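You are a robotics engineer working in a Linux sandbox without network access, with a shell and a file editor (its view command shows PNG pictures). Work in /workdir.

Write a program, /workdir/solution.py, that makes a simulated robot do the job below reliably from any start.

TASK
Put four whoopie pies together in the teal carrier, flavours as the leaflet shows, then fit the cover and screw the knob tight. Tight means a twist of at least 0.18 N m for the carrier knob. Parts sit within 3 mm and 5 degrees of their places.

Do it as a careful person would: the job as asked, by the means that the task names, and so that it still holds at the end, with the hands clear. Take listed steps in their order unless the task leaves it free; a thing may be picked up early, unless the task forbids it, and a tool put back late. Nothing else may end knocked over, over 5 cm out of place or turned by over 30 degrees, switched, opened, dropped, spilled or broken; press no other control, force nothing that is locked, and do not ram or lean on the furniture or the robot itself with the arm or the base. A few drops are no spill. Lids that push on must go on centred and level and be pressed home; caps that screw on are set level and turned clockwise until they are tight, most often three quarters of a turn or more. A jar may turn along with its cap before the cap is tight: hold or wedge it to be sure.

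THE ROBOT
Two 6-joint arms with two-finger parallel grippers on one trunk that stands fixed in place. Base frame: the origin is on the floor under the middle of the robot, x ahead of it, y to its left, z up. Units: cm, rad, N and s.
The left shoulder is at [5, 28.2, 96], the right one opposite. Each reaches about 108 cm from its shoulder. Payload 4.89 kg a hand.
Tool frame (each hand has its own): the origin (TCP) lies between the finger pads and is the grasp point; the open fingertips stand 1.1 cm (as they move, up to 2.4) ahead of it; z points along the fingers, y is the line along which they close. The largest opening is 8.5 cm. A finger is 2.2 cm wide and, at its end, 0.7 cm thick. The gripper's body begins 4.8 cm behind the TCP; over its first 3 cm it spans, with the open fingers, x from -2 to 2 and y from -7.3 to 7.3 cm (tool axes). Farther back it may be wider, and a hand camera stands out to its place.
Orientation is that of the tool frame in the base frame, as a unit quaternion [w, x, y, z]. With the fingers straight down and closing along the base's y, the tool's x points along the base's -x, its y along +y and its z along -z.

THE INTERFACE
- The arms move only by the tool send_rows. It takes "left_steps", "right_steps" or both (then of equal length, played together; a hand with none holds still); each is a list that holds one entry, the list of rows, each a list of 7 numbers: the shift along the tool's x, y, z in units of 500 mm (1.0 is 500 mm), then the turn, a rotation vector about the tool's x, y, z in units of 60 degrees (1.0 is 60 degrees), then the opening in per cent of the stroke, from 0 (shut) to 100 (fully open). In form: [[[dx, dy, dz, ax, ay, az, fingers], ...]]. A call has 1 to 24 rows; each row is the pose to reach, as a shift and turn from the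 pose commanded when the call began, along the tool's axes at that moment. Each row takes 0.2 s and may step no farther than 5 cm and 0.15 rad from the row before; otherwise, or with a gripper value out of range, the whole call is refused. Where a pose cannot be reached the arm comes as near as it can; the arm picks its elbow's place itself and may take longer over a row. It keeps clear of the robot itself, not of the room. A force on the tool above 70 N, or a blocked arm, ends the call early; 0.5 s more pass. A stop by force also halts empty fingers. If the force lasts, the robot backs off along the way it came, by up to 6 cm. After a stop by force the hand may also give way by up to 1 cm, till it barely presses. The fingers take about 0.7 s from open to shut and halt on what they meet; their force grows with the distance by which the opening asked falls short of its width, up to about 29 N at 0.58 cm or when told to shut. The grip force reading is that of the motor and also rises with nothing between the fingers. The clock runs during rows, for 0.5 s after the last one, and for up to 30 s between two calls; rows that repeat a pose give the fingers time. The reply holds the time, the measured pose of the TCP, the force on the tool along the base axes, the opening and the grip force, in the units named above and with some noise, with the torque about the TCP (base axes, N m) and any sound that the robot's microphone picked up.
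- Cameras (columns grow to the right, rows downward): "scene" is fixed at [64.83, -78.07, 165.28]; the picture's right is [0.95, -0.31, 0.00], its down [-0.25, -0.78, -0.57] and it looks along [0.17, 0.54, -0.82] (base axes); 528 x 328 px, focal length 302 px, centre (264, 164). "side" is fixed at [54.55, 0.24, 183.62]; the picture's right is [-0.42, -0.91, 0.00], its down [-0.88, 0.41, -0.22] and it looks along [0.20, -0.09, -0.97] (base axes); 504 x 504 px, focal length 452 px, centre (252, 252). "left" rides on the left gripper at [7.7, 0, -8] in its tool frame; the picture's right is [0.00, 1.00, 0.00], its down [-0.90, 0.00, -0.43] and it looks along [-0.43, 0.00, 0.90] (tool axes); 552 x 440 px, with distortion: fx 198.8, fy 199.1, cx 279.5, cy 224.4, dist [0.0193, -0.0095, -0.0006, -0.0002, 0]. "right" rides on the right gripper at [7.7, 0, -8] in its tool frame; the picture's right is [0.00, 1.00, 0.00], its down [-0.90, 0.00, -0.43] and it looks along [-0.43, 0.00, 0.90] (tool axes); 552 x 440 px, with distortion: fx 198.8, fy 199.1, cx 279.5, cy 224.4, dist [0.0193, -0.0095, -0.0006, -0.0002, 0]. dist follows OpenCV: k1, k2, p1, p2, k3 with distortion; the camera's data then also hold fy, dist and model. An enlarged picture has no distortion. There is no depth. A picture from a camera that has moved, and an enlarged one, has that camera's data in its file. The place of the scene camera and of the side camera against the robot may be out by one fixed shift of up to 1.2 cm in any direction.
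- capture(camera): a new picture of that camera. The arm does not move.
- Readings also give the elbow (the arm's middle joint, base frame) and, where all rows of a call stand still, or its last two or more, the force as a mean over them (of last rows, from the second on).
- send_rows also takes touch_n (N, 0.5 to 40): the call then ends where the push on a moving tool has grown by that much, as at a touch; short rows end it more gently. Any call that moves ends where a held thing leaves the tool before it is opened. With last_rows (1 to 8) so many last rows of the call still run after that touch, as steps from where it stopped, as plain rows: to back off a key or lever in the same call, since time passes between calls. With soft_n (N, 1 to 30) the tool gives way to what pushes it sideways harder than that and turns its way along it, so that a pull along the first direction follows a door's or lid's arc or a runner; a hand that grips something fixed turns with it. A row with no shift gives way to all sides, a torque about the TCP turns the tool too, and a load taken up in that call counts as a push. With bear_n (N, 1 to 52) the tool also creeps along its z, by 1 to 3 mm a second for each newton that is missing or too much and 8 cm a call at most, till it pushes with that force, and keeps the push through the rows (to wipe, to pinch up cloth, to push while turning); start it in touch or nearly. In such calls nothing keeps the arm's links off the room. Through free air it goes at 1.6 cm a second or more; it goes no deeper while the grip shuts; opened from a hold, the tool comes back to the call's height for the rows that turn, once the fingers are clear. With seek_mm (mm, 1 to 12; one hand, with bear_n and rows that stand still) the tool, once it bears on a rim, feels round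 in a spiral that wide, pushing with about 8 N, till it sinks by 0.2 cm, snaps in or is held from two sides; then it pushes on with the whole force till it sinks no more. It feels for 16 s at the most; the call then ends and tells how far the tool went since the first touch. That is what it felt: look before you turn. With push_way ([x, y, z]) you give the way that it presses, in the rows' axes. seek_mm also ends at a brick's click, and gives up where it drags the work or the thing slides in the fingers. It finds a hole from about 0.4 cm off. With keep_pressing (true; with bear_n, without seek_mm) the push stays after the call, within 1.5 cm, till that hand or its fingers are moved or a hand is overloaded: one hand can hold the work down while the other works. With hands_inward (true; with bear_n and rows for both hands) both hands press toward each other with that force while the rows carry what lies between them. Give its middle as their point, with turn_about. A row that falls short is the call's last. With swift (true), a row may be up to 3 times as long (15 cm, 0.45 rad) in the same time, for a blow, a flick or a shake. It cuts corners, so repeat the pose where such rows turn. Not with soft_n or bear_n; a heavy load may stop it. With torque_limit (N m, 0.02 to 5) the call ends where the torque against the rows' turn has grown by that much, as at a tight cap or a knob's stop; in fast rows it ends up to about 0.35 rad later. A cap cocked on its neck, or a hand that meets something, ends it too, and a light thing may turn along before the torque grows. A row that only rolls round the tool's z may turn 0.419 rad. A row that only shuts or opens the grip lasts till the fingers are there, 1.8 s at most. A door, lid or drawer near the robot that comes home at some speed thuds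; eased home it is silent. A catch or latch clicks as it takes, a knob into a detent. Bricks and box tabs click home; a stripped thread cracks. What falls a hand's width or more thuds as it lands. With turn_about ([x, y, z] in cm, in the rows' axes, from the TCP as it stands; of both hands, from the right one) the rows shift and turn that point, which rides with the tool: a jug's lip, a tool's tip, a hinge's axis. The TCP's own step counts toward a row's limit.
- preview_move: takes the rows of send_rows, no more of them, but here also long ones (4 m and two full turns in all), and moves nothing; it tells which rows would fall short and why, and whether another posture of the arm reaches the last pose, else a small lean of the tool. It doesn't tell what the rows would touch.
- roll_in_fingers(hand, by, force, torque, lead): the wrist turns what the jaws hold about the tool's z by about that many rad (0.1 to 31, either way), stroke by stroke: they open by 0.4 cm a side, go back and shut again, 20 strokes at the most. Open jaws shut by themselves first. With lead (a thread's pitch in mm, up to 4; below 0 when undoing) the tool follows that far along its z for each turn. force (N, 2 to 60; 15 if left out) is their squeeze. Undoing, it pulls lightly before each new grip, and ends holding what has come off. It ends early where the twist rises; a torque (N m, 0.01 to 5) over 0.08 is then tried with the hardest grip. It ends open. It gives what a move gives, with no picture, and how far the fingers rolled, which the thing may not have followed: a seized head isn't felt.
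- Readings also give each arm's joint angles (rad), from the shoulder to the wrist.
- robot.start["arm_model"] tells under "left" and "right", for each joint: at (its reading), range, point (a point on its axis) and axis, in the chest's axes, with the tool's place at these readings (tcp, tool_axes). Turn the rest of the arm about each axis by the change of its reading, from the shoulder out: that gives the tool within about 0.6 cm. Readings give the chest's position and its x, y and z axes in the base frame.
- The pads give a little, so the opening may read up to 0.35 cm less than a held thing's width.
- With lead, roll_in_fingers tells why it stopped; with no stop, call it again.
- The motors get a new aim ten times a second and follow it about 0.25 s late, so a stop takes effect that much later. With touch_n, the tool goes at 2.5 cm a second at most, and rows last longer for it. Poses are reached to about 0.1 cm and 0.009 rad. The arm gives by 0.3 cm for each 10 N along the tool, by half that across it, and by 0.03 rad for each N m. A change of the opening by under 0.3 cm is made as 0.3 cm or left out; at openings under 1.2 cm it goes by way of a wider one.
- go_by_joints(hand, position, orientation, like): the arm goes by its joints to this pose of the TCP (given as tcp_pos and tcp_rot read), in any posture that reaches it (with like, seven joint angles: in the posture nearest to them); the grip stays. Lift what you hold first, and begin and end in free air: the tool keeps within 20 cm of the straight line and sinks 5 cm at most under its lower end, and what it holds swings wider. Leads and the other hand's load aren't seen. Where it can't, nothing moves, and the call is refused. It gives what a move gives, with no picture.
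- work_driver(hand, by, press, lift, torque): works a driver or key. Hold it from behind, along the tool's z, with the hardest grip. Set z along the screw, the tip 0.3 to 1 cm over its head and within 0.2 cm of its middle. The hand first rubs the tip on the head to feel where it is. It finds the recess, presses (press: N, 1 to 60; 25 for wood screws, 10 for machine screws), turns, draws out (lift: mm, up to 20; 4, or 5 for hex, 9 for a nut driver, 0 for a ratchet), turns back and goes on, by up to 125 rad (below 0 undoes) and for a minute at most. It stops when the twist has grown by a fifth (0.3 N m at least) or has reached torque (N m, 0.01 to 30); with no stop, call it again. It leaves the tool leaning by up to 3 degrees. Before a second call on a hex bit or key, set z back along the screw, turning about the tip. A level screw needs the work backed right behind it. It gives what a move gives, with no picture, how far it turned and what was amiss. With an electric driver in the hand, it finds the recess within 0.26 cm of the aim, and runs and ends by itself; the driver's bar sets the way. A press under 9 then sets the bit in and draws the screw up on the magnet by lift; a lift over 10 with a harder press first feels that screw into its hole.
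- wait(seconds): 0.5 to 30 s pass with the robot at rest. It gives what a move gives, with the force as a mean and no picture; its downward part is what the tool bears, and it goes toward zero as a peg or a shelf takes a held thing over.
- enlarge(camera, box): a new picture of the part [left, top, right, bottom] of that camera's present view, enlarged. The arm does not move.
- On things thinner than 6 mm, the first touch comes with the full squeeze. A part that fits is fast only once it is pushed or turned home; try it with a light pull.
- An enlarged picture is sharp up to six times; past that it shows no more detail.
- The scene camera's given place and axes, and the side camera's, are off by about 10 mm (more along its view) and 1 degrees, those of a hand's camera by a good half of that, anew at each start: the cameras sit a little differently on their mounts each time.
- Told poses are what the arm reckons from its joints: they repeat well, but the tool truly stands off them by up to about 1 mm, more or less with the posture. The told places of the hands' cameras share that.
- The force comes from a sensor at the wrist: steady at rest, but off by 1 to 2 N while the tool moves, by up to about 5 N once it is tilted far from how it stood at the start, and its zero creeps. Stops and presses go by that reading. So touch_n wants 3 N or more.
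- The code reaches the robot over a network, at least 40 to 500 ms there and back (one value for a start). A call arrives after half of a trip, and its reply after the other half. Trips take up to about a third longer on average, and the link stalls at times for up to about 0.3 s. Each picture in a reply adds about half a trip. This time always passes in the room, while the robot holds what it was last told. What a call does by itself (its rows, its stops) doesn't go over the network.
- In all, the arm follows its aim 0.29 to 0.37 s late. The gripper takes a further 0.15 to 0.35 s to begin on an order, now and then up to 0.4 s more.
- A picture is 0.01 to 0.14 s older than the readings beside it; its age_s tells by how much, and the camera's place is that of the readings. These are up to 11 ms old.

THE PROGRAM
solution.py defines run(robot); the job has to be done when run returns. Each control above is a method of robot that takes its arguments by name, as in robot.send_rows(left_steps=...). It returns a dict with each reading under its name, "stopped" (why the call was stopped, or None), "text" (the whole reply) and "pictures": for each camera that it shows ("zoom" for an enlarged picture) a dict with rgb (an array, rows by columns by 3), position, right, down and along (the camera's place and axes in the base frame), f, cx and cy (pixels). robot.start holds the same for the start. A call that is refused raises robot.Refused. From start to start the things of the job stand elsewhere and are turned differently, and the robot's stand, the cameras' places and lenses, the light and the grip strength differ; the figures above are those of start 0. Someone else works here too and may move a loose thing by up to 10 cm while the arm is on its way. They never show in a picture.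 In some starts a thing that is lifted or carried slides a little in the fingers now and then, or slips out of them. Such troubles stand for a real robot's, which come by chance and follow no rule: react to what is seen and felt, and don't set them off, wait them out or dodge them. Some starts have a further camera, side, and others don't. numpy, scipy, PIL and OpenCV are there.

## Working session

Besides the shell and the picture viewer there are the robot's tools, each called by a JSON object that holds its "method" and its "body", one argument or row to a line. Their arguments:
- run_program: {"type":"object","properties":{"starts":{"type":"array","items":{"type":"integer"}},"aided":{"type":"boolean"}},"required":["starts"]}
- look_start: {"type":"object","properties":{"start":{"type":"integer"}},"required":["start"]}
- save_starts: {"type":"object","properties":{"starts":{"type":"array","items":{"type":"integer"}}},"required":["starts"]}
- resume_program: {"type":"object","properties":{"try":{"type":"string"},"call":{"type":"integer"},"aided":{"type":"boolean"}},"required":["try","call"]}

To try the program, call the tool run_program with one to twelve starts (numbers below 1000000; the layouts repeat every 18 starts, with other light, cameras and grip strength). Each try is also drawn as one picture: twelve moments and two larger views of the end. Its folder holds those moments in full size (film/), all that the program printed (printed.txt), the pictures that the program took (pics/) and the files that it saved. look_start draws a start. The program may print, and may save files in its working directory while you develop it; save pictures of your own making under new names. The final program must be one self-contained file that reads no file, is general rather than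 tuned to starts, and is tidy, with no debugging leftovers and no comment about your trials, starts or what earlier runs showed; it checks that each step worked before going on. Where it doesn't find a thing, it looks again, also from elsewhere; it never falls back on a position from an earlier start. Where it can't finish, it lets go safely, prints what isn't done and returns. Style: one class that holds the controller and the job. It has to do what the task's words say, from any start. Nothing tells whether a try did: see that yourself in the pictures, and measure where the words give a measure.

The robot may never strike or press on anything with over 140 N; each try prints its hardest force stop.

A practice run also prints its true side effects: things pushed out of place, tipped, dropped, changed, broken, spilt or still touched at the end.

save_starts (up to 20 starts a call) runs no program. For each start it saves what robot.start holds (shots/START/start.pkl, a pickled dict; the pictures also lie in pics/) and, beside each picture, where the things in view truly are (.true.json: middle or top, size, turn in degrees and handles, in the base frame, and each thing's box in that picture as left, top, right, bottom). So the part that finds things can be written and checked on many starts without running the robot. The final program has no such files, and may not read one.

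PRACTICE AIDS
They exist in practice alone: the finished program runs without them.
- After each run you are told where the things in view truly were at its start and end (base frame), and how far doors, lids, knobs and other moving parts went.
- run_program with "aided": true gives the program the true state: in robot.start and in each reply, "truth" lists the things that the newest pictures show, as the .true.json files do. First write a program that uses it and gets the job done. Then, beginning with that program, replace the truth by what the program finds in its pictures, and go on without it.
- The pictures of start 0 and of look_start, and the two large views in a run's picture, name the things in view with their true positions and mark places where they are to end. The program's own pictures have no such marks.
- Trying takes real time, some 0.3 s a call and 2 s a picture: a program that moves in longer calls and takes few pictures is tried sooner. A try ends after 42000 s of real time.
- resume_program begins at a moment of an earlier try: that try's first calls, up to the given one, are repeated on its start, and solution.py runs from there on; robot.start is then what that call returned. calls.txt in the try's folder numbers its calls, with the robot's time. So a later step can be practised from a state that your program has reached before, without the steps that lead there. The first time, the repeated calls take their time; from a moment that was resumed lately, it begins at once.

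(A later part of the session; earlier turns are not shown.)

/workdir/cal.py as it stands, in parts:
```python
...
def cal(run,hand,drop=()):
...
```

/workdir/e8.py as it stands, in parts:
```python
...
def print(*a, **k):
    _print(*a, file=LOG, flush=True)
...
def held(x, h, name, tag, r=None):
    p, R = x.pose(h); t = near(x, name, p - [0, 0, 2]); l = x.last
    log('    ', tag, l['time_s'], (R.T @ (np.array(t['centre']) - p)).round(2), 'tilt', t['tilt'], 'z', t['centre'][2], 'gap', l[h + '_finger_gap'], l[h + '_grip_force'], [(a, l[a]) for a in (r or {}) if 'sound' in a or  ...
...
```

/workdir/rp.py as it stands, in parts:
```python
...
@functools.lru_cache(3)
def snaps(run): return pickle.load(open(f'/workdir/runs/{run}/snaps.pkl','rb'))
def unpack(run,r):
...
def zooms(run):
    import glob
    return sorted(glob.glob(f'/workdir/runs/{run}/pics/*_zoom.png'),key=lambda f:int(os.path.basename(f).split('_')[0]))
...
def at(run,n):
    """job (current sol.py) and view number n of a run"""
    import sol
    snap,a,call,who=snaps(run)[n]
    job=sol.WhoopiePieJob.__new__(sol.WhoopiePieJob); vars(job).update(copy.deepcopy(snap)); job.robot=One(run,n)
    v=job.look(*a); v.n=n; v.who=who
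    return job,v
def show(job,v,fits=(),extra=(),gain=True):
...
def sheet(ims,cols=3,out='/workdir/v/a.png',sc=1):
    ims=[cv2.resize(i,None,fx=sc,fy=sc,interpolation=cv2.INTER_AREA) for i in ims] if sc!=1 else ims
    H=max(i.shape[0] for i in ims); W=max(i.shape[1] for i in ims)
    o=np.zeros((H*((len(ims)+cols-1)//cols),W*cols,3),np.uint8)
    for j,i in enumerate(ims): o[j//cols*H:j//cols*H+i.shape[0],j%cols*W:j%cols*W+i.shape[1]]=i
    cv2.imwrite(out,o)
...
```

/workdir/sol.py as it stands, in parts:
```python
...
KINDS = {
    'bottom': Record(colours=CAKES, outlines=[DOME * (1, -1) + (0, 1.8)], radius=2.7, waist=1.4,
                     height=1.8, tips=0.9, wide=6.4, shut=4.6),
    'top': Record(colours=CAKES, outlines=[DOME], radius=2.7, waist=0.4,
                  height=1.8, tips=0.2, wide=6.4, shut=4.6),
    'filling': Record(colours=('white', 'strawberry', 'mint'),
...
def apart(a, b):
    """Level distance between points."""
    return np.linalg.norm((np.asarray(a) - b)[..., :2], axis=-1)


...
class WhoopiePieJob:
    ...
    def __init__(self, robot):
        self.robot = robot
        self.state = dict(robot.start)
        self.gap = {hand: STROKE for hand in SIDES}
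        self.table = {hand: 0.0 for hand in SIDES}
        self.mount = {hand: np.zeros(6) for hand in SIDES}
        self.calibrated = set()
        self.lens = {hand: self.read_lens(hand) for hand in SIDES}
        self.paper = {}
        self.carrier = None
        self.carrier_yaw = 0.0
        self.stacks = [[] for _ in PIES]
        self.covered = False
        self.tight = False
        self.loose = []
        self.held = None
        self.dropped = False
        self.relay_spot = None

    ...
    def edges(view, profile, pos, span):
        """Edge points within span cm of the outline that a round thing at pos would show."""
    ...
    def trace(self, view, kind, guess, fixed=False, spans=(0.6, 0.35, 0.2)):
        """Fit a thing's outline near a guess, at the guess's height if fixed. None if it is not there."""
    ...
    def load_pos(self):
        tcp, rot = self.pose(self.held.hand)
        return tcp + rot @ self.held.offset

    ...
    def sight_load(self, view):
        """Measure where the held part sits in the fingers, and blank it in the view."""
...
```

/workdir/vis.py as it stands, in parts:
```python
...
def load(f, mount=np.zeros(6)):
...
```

```bash
cd /workdir && cat > q.py <<'EOF'
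import pickle,numpy as np,glob
rows=[]
for r in sorted(glob.glob('runs/017_*')):
    out=pickle.load(open(r+'/out.pkl','rb'))
    for h,name,shut,O,L in out:
        if not O: rows.append((shut,r[-6:],name[:5],'no grips',L)); continue
        g=np.array([o[1][1] for o in O]); f=np.array([o[1][2] for o in O]); g0=np.array([o[0][1] for o in O]); f0=np.array([o[0][2] for o in O])
        ev=[(k,o[0][1],o[0][2],o[1][1],o[1][2],'!'*o[0][4]) for k,o in enumerate(O) if o[0][4] or abs(o[0][1]-o[1][1])>.1 or max(o[0][2],o[1][2])>np.median(f)+2.5]
        rows.append((shut,r[-6:],name[:5],'n%d gap %.2f-%.2f f first %.1f last %.1f min %.1f max %.1f'%(len(O),g.min(),g.max(),np.mean(f[:5]),np.mean(f[-5:]),f.min(),max(f.max(),f0.max())),[l[2:] for l in L],len(ev),' '.join('%d:%.2f/%.1f>%.2f/%.1f%s'%e for e in ev[:6])))
for r in sorted(rows,key=lambda r:r[:2]): print(*r)
EOF
python q.py
```

```text
4.35 start2 marsh n40 gap 4.31-4.59 f first 2.9 last 2.0 min 0.3 max 3.4 [[2.5, 0, 2.5], [2.5, 0, 2.4]] 10 7:4.40/2.1>4.40/2.2! 8:5.21/1.5>4.37/2.3! 13:4.48/1.2>4.45/1.6! 17:4.45/2.6>4.40/1.4! 23:5.35/0.9>4.59/0.3! 24:4.37/0.6>4.37/1.8!
4.35 start4 marsh n40 gap 4.40-4.52 f first 3.1 last 1.8 min 1.3 max 3.5 [[2.4, 0, 2.4], [2.5, 0, 2.8]] 1 31:5.28/0.6>4.48/2.0
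4.35 start6 mint  n40 gap 4.32-4.43 f first 1.5 last 1.5 min 0.4 max 2.3 [[2.5, 0, 1.4], [2.6, 0, 1.1]] 12 0:4.48/2.1>4.43/0.9! 1:4.43/1.4>4.43/1.4! 4:4.40/1.0>4.40/1.0! 5:4.43/1.0>4.40/0.4! 12:4.43/0.7>4.40/0.6! 13:4.40/0.6>4.40/0.9!
4.35 start7 marsh n40 gap 4.25-4.43 f first 2.4 last 1.1 min 0.2 max 3.6 [[2.3, 0, 2.7], [2.6, 0, 0.7]] 13 1:4.31/3.6>4.31/3.5 4:4.43/0.2>4.43/0.6! 8:4.40/0.6>4.40/0.7! 9:4.40/0.7>4.40/0.5! 10:4.40/0.2>4.40/0.2! 11:4.40/0.9>4.40/0.8!
4.35 start8 marsh n40 gap 4.28-4.44 f first 3.4 last 1.6 min 1.1 max 5.0 [[2.4, 0, 2.5], [2.4, 0, 2.1]] 3 3:4.28/5.0>4.28/4.8 6:4.39/0.7>4.39/1.2! 26:5.16/1.7>4.32/2.3!
4.45 start2 marsh n40 gap 4.37-4.56 f first 2.1 last 1.2 min 0.2 max 3.2 [[2.4, 0, 2.3], [2.6, 0, 1.1]] 12 4:4.51/1.1>4.51/1.6! 5:4.51/0.5>4.51/1.2! 8:4.51/0.1>4.56/0.7! 11:4.51/0.1>4.51/0.2! 12:4.51/0.0>4.51/1.5! 15:4.48/0.0>4.51/1.3!
4.45 start4 marsh n40 gap 4.48-4.60 f first 2.7 last 1.5 min 1.2 max 20.6 [[2.4, 0, 2.0], [2.4, 0, 1.9]] 15 0:4.84/3.5>4.60/2.6! 4:4.24/20.6>4.56/3.9 7:4.56/1.5>4.56/1.6! 10:4.84/4.2>4.52/2.3! 11:5.44/0.6>4.56/1.3 14:5.44/0.1>4.56/2.0!
4.45 start6 straw n40 gap 4.40-4.51 f first 1.1 last 1.2 min 0.1 max 3.0 [[2.6, 0, 1.0], [2.6, 0, 1.1]] 19 0:4.59/3.0>4.48/0.1! 1:4.51/0.9>4.51/1.4! 2:4.56/1.5>4.51/1.2! 4:4.97/2.4>4.48/1.3! 5:4.51/1.5>4.51/1.6! 9:4.51/1.0>4.51/0.8!
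4.45 start7 mint  n40 gap 4.40-4.53 f first 1.3 last 0.6 min 0.0 max 5.3 [[2.5, 0, 1.8], [2.5, 0, 2.0]] 7 1:4.53/0.7>4.53/0.8! 16:4.59/5.3>4.50/1.3! 21:4.56/0.1>4.53/0.8! 23:5.42/0.1>4.50/0.1! 29:4.53/0.6>4.53/0.3! 36:4.53/0.1>4.53/0.5!
4.45 start8 marsh n40 gap 4.39-4.56 f first 2.1 last 1.7 min 1.2 max 3.2 [[2.6, 0, 1.6], [2.5, 0, 2.0]] 2 0:4.51/1.5>4.51/1.6! 28:4.56/0.4>4.56/1.3!
4.55 start2 mint  n40 gap 4.45-4.65 f first 1.5 last 0.9 min 0.3 max 2.6 [[2.4, 0, 2.4], [2.6, 0, 1.1]] 13 1:4.65/0.7>4.65/0.7! 5:4.59/0.2>4.65/0.9! 11:4.59/0.0>4.65/0.9! 14:4.59/0.0>4.65/1.1! 20:4.59/0.0>4.65/1.3! 23:4.59/0.3>4.65/1.0!
4.55 start4 mint  n40 gap 4.52-4.84 f first 1.5 last 0.9 min 0.0 max 3.4 [[2.5, 0, 1.2], [2.4, 0, 1.0]] 15 0:4.36/0.0>4.64/1.2 1:4.64/2.1>4.60/1.4! 2:4.64/3.4>4.60/2.1! 5:5.36/0.9>4.84/0.0! 6:4.56/1.0>4.60/1.3! 8:4.64/2.9>4.60/0.8!
4.55 start6 marsh n40 gap 4.51-4.64 f first 1.7 last 1.2 min 0.8 max 3.2 [[2.4, 0, 0.7], [2.6, 0, 1.2]] 26 3:4.59/1.6>4.59/1.1! 4:4.59/1.2>4.59/1.2! 7:4.59/1.0>4.59/1.5! 8:4.59/1.3>4.59/1.8! 10:4.64/2.1>4.59/0.9! 11:4.64/2.1>4.59/1.6!
4.55 start7 straw n40 gap 4.43-4.59 f first 1.7 last 1.3 min 0.8 max 4.9 [[2.4, 0, 1.7], [2.3, 0, 1.7]] 1 21:4.71/4.9>4.59/1.2!
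4.55 start8 mint  n40 gap 4.44-4.63 f first 2.4 last 1.2 min 0.9 max 3.3 [[2.5, 0, 2.3], [2.5, 0, 1.8]] 4 10:4.68/1.0>4.63/1.1! 35:4.63/0.1>4.60/0.9! 36:4.60/0.1>4.60/1.0! 39:4.60/0.0>4.60/0.9!
4.65 start2 straw n40 gap 4.65-4.73 f first 0.9 last 1.0 min 0.0 max 1.5 [[2.6, 0, 1.1], [2.5, 0, 1.0]] 0 
4.65 start4 straw n40 gap 4.60-4.76 f first 1.0 last 0.9 min 0.3 max 2.0 [[2.6, 0, 0.6], [2.4, 0, 0.5]] 17 0:4.72/0.5>4.72/0.5! 1:5.24/2.0>4.76/0.8! 3:4.76/0.2>4.76/0.8! 7:4.76/0.1>4.76/0.7! 9:4.76/0.5>4.76/0.7! 11:5.64/0.0>4.72/1.2!
4.65 start6 marsh n40 gap 4.64-4.75 f first 0.6 last 0.7 min 0.0 max 1.3 [[2.5, 0, 0.4], [2.5, 0, 0.5]] 14 0:4.67/0.1>4.72/0.4! 3:4.67/0.1>4.64/0.7! 5:4.67/0.2>4.67/1.0! 7:4.67/0.4>4.67/0.7! 9:4.72/0.0>4.75/0.5! 11:4.67/0.0>4.67/0.3!
4.65 start7 marsh n40 gap 4.53-4.71 f first 1.3 last 0.7 min 0.0 max 1.9 [[2.4, 0, 0.9], [2.6, 0, 1.0]] 2 5:4.68/0.1>4.71/0.9! 18:4.68/0.1>4.68/0.6!
4.65 start8 straw n40 gap 4.51-4.72 f first 1.1 last 0.9 min 0.1 max 2.1 [[2.5, 0, 2.1], [2.6, 0, 0.8]] 15 2:4.72/0.0>4.72/0.3! 5:4.68/0.0>4.72/0.6! 6:4.72/0.0>4.72/0.6! 12:4.72/0.0>4.72/0.3! 15:4.72/0.1>4.72/0.8! 18:4.72/0.0>4.72/0.1!
4.8 start2 choco n40 gap 4.73-4.87 f first 1.1 last 1.5 min 0.0 max 3.5 [[2.5, 180, 1.2], [2.5, 180, 1.5]] 11 0:5.07/0.1>4.87/0.0! 2:4.93/0.8>4.87/1.3! 4:4.93/1.0>4.87/1.1! 6:4.87/1.7>4.84/0.9! 12:4.87/0.9>4.84/1.4! 13:4.87/1.3>4.87/1.0!
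4.8 start4 choco n40 gap 4.80-4.92 f first 2.4 last 1.2 min 0.4 max 6.2 [[2.3, 180, 1.5], [2.5, 180, 1.6]] 16 4:5.80/0.0>4.88/2.2! 5:5.44/1.9>4.88/2.0! 6:4.92/1.2>4.88/1.6! 8:4.88/1.8>4.88/1.4! 11:4.92/1.9>4.84/1.6! 15:4.92/2.9>4.88/1.4!
4.8 start6 choco n40 gap 4.67-4.97 f first 4.3 last 2.0 min 1.4 max 6.0 [[2.2, 180, 5.6], [2.5, 180, 1.7]] 12 0:4.67/4.9>4.67/6.0 1:4.97/2.6>4.91/5.1! 6:4.72/5.3>4.72/4.8 9:4.67/5.6>4.67/5.1 10:4.97/1.7>4.89/3.2! 12:4.91/1.4>4.97/4.8!
4.8 start7 red v n40 gap 4.71-4.93 f first 2.2 last 1.6 min 0.5 max 5.2 [[2.3, 180, 2.6], [2.4, 180, 1.6]] 9 2:4.84/2.0>4.84/1.1! 7:4.93/1.7>4.87/0.5! 14:4.93/5.2>4.84/1.2! 15:5.33/1.6>4.87/1.1! 27:4.87/2.6>4.84/1.1! 28:5.77/0.0>4.84/1.4!
4.8 start8 choco n40 gap 4.68-4.92 f first 2.7 last 1.5 min 0.8 max 3.9 [[2.3, 180, 3.3], [2.4, 180, 2.0]] 10 3:4.92/1.7>4.88/1.6! 5:4.92/1.6>4.92/1.4! 18:4.92/0.8>4.88/0.8! 23:4.92/1.9>4.88/1.0! 29:4.88/1.2>4.84/1.3! 30:4.92/1.8>4.84/0.9!
4.9 start2 red v n40 gap 4.87-5.01 f first 2.0 last 2.0 min 0.8 max 25.8 [[2.4, 180, 1.7], [2.4, 179, 1.9]] 16 0:4.45/17.2>5.01/1.4 2:5.01/1.0>4.96/1.7! 6:4.96/2.2>4.96/1.5! 7:5.15/0.0>4.96/1.9! 8:4.96/1.9>4.96/1.4! 12:4.96/1.6>4.96/1.6!
4.9 start4 red v n40 gap 4.72-5.00 f first 1.9 last 5.2 min 0.1 max 20.7 [[2.5, 180, 1.4], [2.5, 180, 1.9]] 14 2:5.00/1.8>5.00/2.2! 11:5.88/0.0>4.96/1.8! 17:5.40/2.2>4.92/0.1! 20:4.60/18.0>4.84/2.7! 23:5.84/0.0>4.76/3.8! 25:4.96/1.4>4.96/1.0!
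4.9 start6 vanil n40 gap 4.89-5.83 f first 1.3 last 1.7 min 0.2 max 5.4 [[2.5, 180, 1.6], [2.4, 180, 1.8]] 18 1:5.00/1.0>5.00/0.5! 5:5.00/1.6>4.97/1.5! 6:5.00/1.8>4.97/1.8! 8:5.08/5.4>4.91/1.9! 11:5.00/1.8>4.97/1.3! 12:5.16/0.0>5.83/0.2!
4.9 start7 choco n40 gap 4.71-4.99 f first 1.9 last 1.4 min 0.8 max 6.1 [[2.4, 180, 2.1], [2.4, 180, 1.1]] 3 1:5.08/0.5>4.71/2.6! 21:4.96/0.9>4.96/1.2! 33:5.12/6.1>4.93/1.0!
4.9 start8 red v n40 gap 4.80-4.99 f first 2.7 last 1.1 min 0.6 max 3.6 [[2.3, 180, 2.4], [2.4, 180, 0.4]] 4 5:4.99/1.0>4.99/0.9! 33:5.24/1.5>4.84/1.3! 35:4.96/1.0>4.96/1.0! 37:5.21/1.9>4.96/1.1!
5.0 start2 choco n40 gap 4.87-5.99 f first 1.7 last 1.2 min 0.0 max 2.5 [[2.4, 180, 1.2], [2.5, 180, 1.4]] 5 10:5.99/0.0>5.99/0.0! 15:5.12/0.9>5.07/1.1! 17:5.99/0.2>5.01/1.1! 27:5.07/1.3>5.04/1.2! 28:5.04/0.7>5.01/1.0!
5.0 start4 choco n40 gap 4.84-5.12 f first 1.5 last 0.9 min 0.4 max 13.2 [[2.5, 180, 1.1], [2.4, 180, 2.2]] 12 2:5.72/2.0>5.08/1.2! 8:5.04/1.0>5.00/1.1! 10:5.04/0.0>5.12/1.1! 12:6.00/0.1>5.00/0.7! 15:5.40/0.2>5.08/1.3! 18:5.08/0.3>5.12/0.8!
5.0 start6 choco n40 gap 4.91-5.13 f first 1.3 last 1.4 min 0.4 max 2.1 [[2.4, 180, 1.5], [2.6, 180, 1.0]] 11 1:5.08/0.3>5.13/1.3! 3:5.08/0.1>5.13/1.4! 5:5.08/0.1>5.08/0.4! 7:5.08/0.6>5.08/0.8! 13:5.08/0.1>5.13/0.9! 17:5.08/0.4>5.08/0.8!
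5.0 start7 vanil n40 gap 4.93-5.08 f first 1.3 last 0.8 min 0.3 max 2.1 [[2.3, 180, 1.7], [2.4, 180, 0.9]] 10 7:5.08/0.1>5.08/0.7! 12:5.05/0.3>5.08/0.4! 15:5.05/0.0>5.08/1.1! 24:5.08/0.5>5.08/1.0! 27:5.05/0.4>5.08/0.8! 28:5.08/0.3>5.08/0.7!
5.0 start8 choco n40 gap 4.88-5.04 f first 1.2 last 1.1 min 0.6 max 2.1 [[2.5, 180, 1.2], [2.3, 180, 0.9]] 5 12:5.04/0.4>5.04/0.8! 15:5.08/1.2>5.04/1.3! 22:5.04/0.5>5.04/1.0! 29:5.04/0.5>5.04/1.1! 39:5.04/0.7>5.04/1.0!
5.1 start2 vanil n40 gap 4.96-5.21 f first 1.4 last 1.1 min 0.4 max 2.0 [[2.3, 180, 1.9], [2.5, 180, 1.0]] 0 
5.1 start4 vanil n40 gap 5.04-5.20 f first 1.2 last 0.9 min 0.3 max 13.0 [[2.5, 179, 1.0], [2.5, 180, 1.3]] 6 1:6.08/1.5>5.16/0.8! 2:4.64/13.0>5.16/1.1! 5:5.20/0.1>5.16/0.5! 7:5.40/0.1>5.16/0.6! 8:5.16/0.1>5.20/0.9! 11:5.12/0.0>5.16/0.8!
5.1 start6 red v n40 gap 5.05-5.21 f first 1.4 last 0.7 min 0.3 max 2.2 [[2.5, 179, 1.1], [2.6, 180, 0.8]] 4 3:5.13/0.8>5.13/0.7! 15:5.16/0.5>5.16/0.6! 20:5.16/0.3>5.13/1.2! 21:5.16/0.2>5.21/0.9!
5.1 start7 choco n40 gap 4.99-5.21 f first 1.2 last 1.0 min 0.3 max 1.9 [[2.4, 180, 1.1], [2.6, 180, 1.1]] 0 
5.1 start8 vanil n40 gap 4.96-5.21 f first 1.0 last 1.0 min 0.4 max 1.7 [[2.5, 179, 1.1], [2.5, 180, 0.7]] 2 2:5.21/0.4>5.16/0.8! 3:5.16/0.1>5.16/0.5!
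```

```bash
cd /workdir
grep -n "sight_carrier.*None" runs/014_start{9,3,10}/log.txt | cut -c1-80 | awk '{print $1,$4}' | tr '\n' ' '; cat > q.py <<'EOF'
from rp import *
import sol,re
ims=[]
L=[('014_start14',138),('014_start14',158)]
for run in ('014_start10','014_start9','014_start3'):
    ns=[int(m) for m in re.findall(r'sight_carrier -> view(\d+) = None',open(f'runs/{run}/log.txt').read())]
    L+=[(run,n) for n in (ns[-1:] if run[-2:]=='10' else [ns[-7],ns[-6]] if run[-1]=='9' else ns[-7:-6])]
for run,n in L:
    j,v=at(run,n)
    if j.held: j.sight_load(v)
    f=j.trace(v,'carrier',j.carrier)
    print(run,n,v.who,f and (f.colour,f.pos.round(2),round(f.quality,2),round(f.share,2)),j.carrier.round(2))
    ims.append(show(j,v,[f]))
sheet(ims,3)
EOF
python q.py
```

```text
runs/014_start9/log.txt:307: view122 runs/014_start9/log.txt:309: view123 runs/014_start9/log.txt:310: view124 runs/014_start9/log.txt:311: view125 runs/014_start9/log.txt:312: view126 runs/014_start9/log.txt:313: view127 runs/014_start9/log.txt:314: view128 runs/014_start3/log.txt:285: view120 runs/014_start3/log.txt:287: view121 runs/014_start3/log.txt:288: view122 runs/014_start3/log.txt:289: view123 runs/014_start3/log.txt:290: view124 runs/014_start3/log.txt:291: view125 runs/014_start3/log.txt:292: view126 runs/014_start10/log.txt:242: view101 runs/014_start10/log.txt:246: view104 runs/014_start10/log.txt:260: view110 runs/014_start10/log.txt:264: view113 runs/014_start10/log.txt:268: view115 runs/014_start10/log.txt:272: view118 runs/014_start10/log.txt:276: view120 runs/014_start10/log.txt:278: view121 runs/014_start10/log.txt:280: view123 runs/014_start10/log.txt:298: view128 runs/014_start10/log.txt:302: view131 runs/014_start10/log.txt:319: view138 runs/014_start10/log.txt:323: view141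 runs/014_start10/log.txt:328: view144 runs/014_start10/log.txt:332: view147 runs/014_start10/log.txt:344: view152 runs/014_start10/log.txt:348: view155 runs/014_start10/log.txt:352: view157 runs/014_start10/log.txt:356: view160 runs/014_start10/log.txt:360: view162 runs/014_start10/log.txt:364: view165 014_start14 138 line_up ('mint', array([ 77.24, -14.47,   0.08]), np.float64(0.64), np.float64(0.57)) [ 77.18 -14.47   0.  ]
014_start14 158 line_up ('mint', array([ 7.723e+01, -1.445e+01,  5.000e-02]), np.float64(0.61), np.float64(0.57)) [ 77.22 -14.47   0.  ]
014_start10 165 view_carrier ('mint', array([ 7.972e+01, -1.627e+01,  2.000e-02]), np.float64(0.86), np.float64(0.86)) [ 79.78 -16.36   0.  ]
014_start9 122 line_up ('mint', array([ 7.842e+01, -1.202e+01,  3.000e-02]), np.float64(0.8), np.float64(0.84)) [ 78.4  -12.01   0.  ]
014_start9 123 view_carrier ('mint', array([ 7.839e+01, -1.203e+01,  2.000e-02]), np.float64(0.7), np.float64(0.96)) [ 78.4  -12.01   0.  ]
014_start3 120 line_up ('mint', array([ 8.289e+01, -1.278e+01,  1.000e-02]), np.float64(0.86), np.float64(0.81)) [ 82.86 -12.78   0.  ]
```

View /workdir/v/a.png

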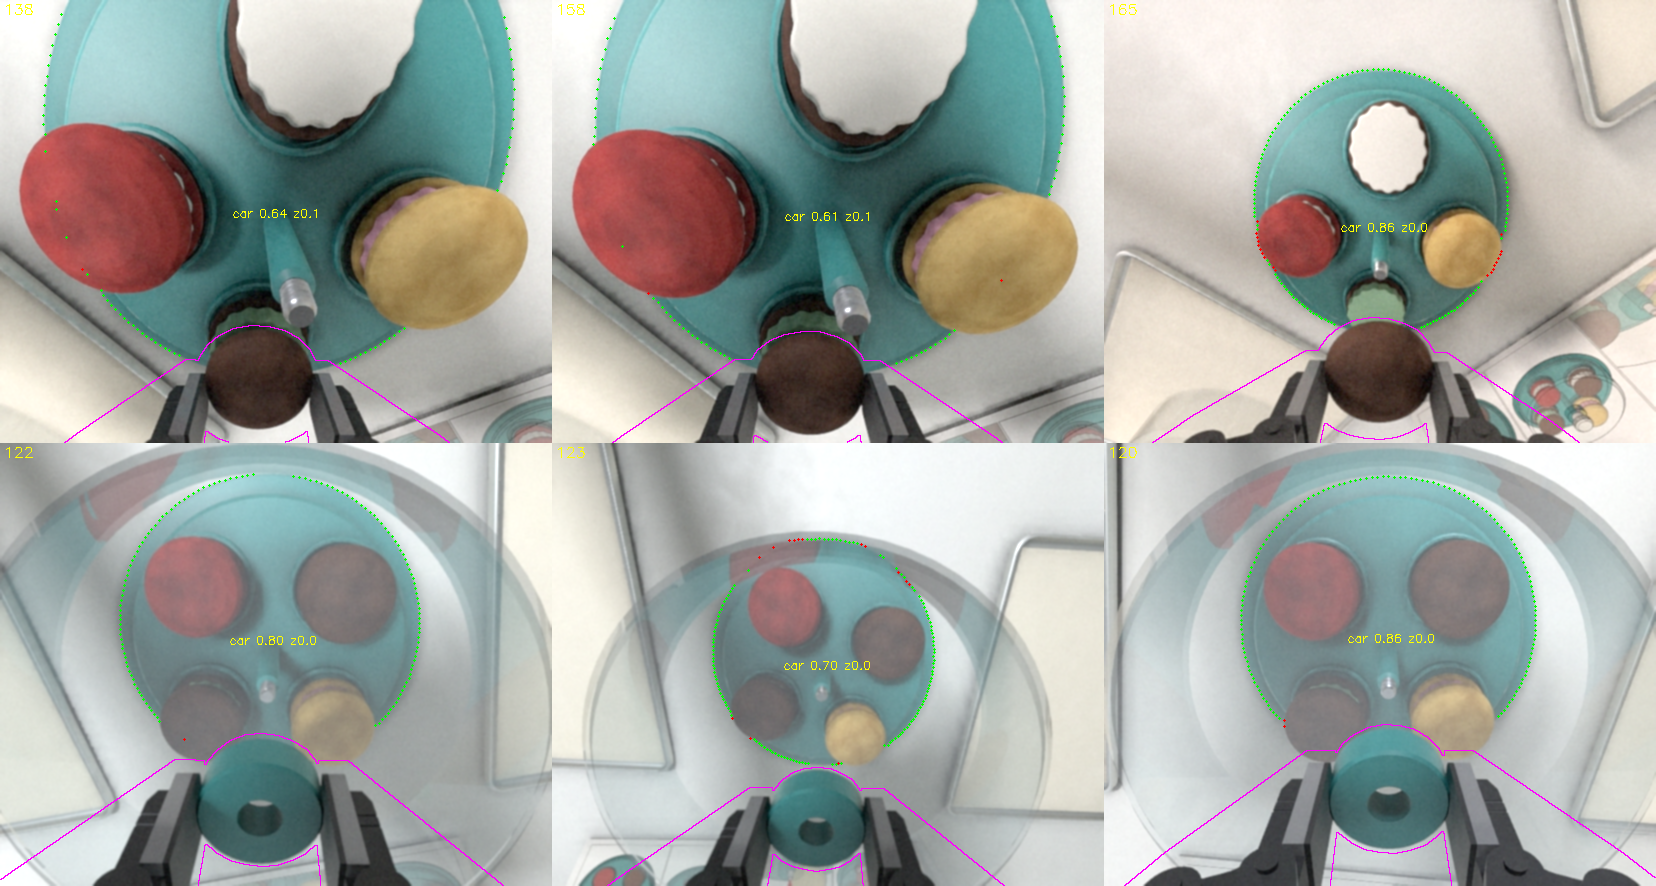

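```bash
cd /workdir && cat > q.py <<'EOF'
from rp import *
import sol,glob,collections
from multiprocessing import Pool
def go(run):
    S=snaps(run); out=collections.defaultdict(list)
    cn=sol.colour_name; last=[]
    def spy(t): last.append(t.copy()); return cn(t)
    sol.colour_name=spy
    for n in sorted(S)[:125]:
        if not S[n][0]['calibrated'] or n>len(zooms(run)): continue
        try: j,v=at(run,n)
        except BaseException: continue
        if v.hand not in j.calibrated: continue
        if j.held and j.held.kind=='cover': tag='(thru)'
        else: tag=''
        P=[(p.kind,p.colour,p.pos) for p in j.loose if sol.apart(p.pos,v.middle)<v.half]
        if j.held: P.append((j.held.kind,j.held.colour,j.load_pos()))
        if j.carrier is not None and v.hand=='right' and n%3==0: P.append(('carrier','rim'+tag,j.carrier))
        for k,c,p in P:
            last.clear(); f=j.trace(v,k,p)
            if f and f.quality>.7 and np.linalg.norm(f.pos-p)<1:
                last.clear(); j.edges(v,sol.KINDS[k].outlines[0],f.pos,.2)
                if last: out[(v.hand[0],c if k!='knob' else 'knob')].append(last[-1])
    sol.colour_name=cn
    return dict(out)
runs=[r[5:] for r in sorted(glob.glob('runs/01[134]_*')) if os.path.exists(r+'/snaps.pkl')]
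runs=list({r.split('_')[1]:r for r in runs}.values())
R=Pool(2).map(go,runs); pickle.dump((runs,R),open('tones.pkl','wb'))
for key in sorted({k for o in R for k in o},key=lambda k:k[::-1]):
    print(key,'  '.join('%s:%.2f..%.2f,%.2f..%.2f'%(r[9:],a[:,0].min(),a[:,0].max(),a[:,1].min(),a[:,1].max()) for r,o in zip(runs,R) if key in o for a in [np.array(o[key])]))
EOF
time python q.py
```

```text
('l', 'chocolate') 10:0.37..0.42,-0.24..-0.18  14:0.35..0.41,-0.24..-0.18  3:0.33..0.39,-0.21..-0.15  9:-0.01..0.38,-0.24..-0.04  15:0.34..0.39,-0.21..-0.15  2:0.34..0.39,-0.19..-0.12
('r', 'chocolate') 10:0.37..0.43,-0.24..-0.18  14:0.32..0.40,-0.20..-0.15  3:0.31..0.41,-0.17..-0.12  9:-0.01..0.42,-0.23..-0.02  15:0.33..0.44,-0.22..-0.14  2:0.33..0.40,-0.23..-0.16
('l', 'knob') 10:0.04..0.05,-0.06..-0.05  14:0.03..0.03,-0.05..-0.05  3:-0.00..0.02,-0.03..-0.02  9:-0.02..0.00,-0.06..-0.04  15:0.02..0.02,-0.04..-0.04  2:0.01..0.01,-0.01..-0.01
('r', 'knob') 10:0.07..0.07,-0.06..-0.06
('r', 'mint') 10:-0.25..-0.24,-0.29..-0.24  14:-0.31..-0.28,-0.25..-0.23  3:-0.31..-0.29,-0.23..-0.21  9:-0.35..-0.31,-0.25..-0.20  15:-0.30..-0.30,-0.22..-0.22
('l', 'red velvet') 10:1.07..1.13,-0.08..-0.07  14:1.08..1.13,-0.08..-0.06  3:1.08..1.14,-0.07..-0.04  9:1.07..1.13,-0.07..-0.05  15:1.12..1.13,-0.08..-0.07  2:1.08..1.09,-0.03..-0.01
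('r', 'red velvet') 10:0.04..1.16,-0.09..-0.05  14:1.03..1.12,-0.04..-0.02  3:1.02..1.11,-0.01..0.00  9:1.00..1.21,-0.05..-0.01  15:1.07..1.25,-0.06..-0.00  2:1.03..1.12,-0.05..-0.03
('r', 'rim') 10:-0.65..-0.40,-0.05..-0.02  14:-0.70..-0.50,-0.01..-0.00  3:-0.77..-0.59,0.01..0.01  9:-0.79..-0.54,-0.01..0.02  15:-0.70..-0.58,-0.02..0.01  2:-0.68..-0.56,-0.01..-0.01
('r', 'rim(thru)') 3:-0.32..-0.24,0.02..0.02  9:-0.26..-0.26,0.02..0.02
('r', 'strawberry') 10:0.45..0.45,0.07..0.09  14:0.39..0.40,0.12..0.14  3:0.38..0.39,0.13..0.15  9:0.37..0.38,0.12..0.13  15:0.38..0.42,0.10..0.15
('r', 'teal') 10:-0.57..-0.57,-0.06..-0.06  14:-0.72..-0.64,-0.02..-0.01  3:-0.63..-0.49,0.01..0.02  9:-0.83..-0.51,-0.02..0.01
('l', 'vanilla') 10:0.26..0.27,-0.61..-0.60  14:0.26..0.26,-0.61..-0.59  3:0.24..0.24,-0.60..-0.56  9:0.21..0.21,-0.61..-0.58  15:0.24..0.24,-0.58..-0.58  2:0.24..0.24,-0.55..-0.55
('r', 'vanilla') 10:0.27..0.30,-0.64..-0.60  14:0.22..0.24,-0.59..-0.57  3:0.19..0.23,-0.58..-0.54  9:0.19..0.23,-0.65..-0.56  15:0.23..0.25,-0.65..-0.58  2:0.22..0.24,-0.64..-0.59
('r', 'white') 10:0.05..0.08,-0.10..-0.07  14:0.01..0.02,-0.06..-0.03  3:-0.00..0.01,-0.04..-0.02  9:-0.01..-0.00,-0.06..-0.03  15:0.01..0.02,-0.07..-0.04
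real	0m13.290s
user	0m21.221s
sys	0m0.677s
```

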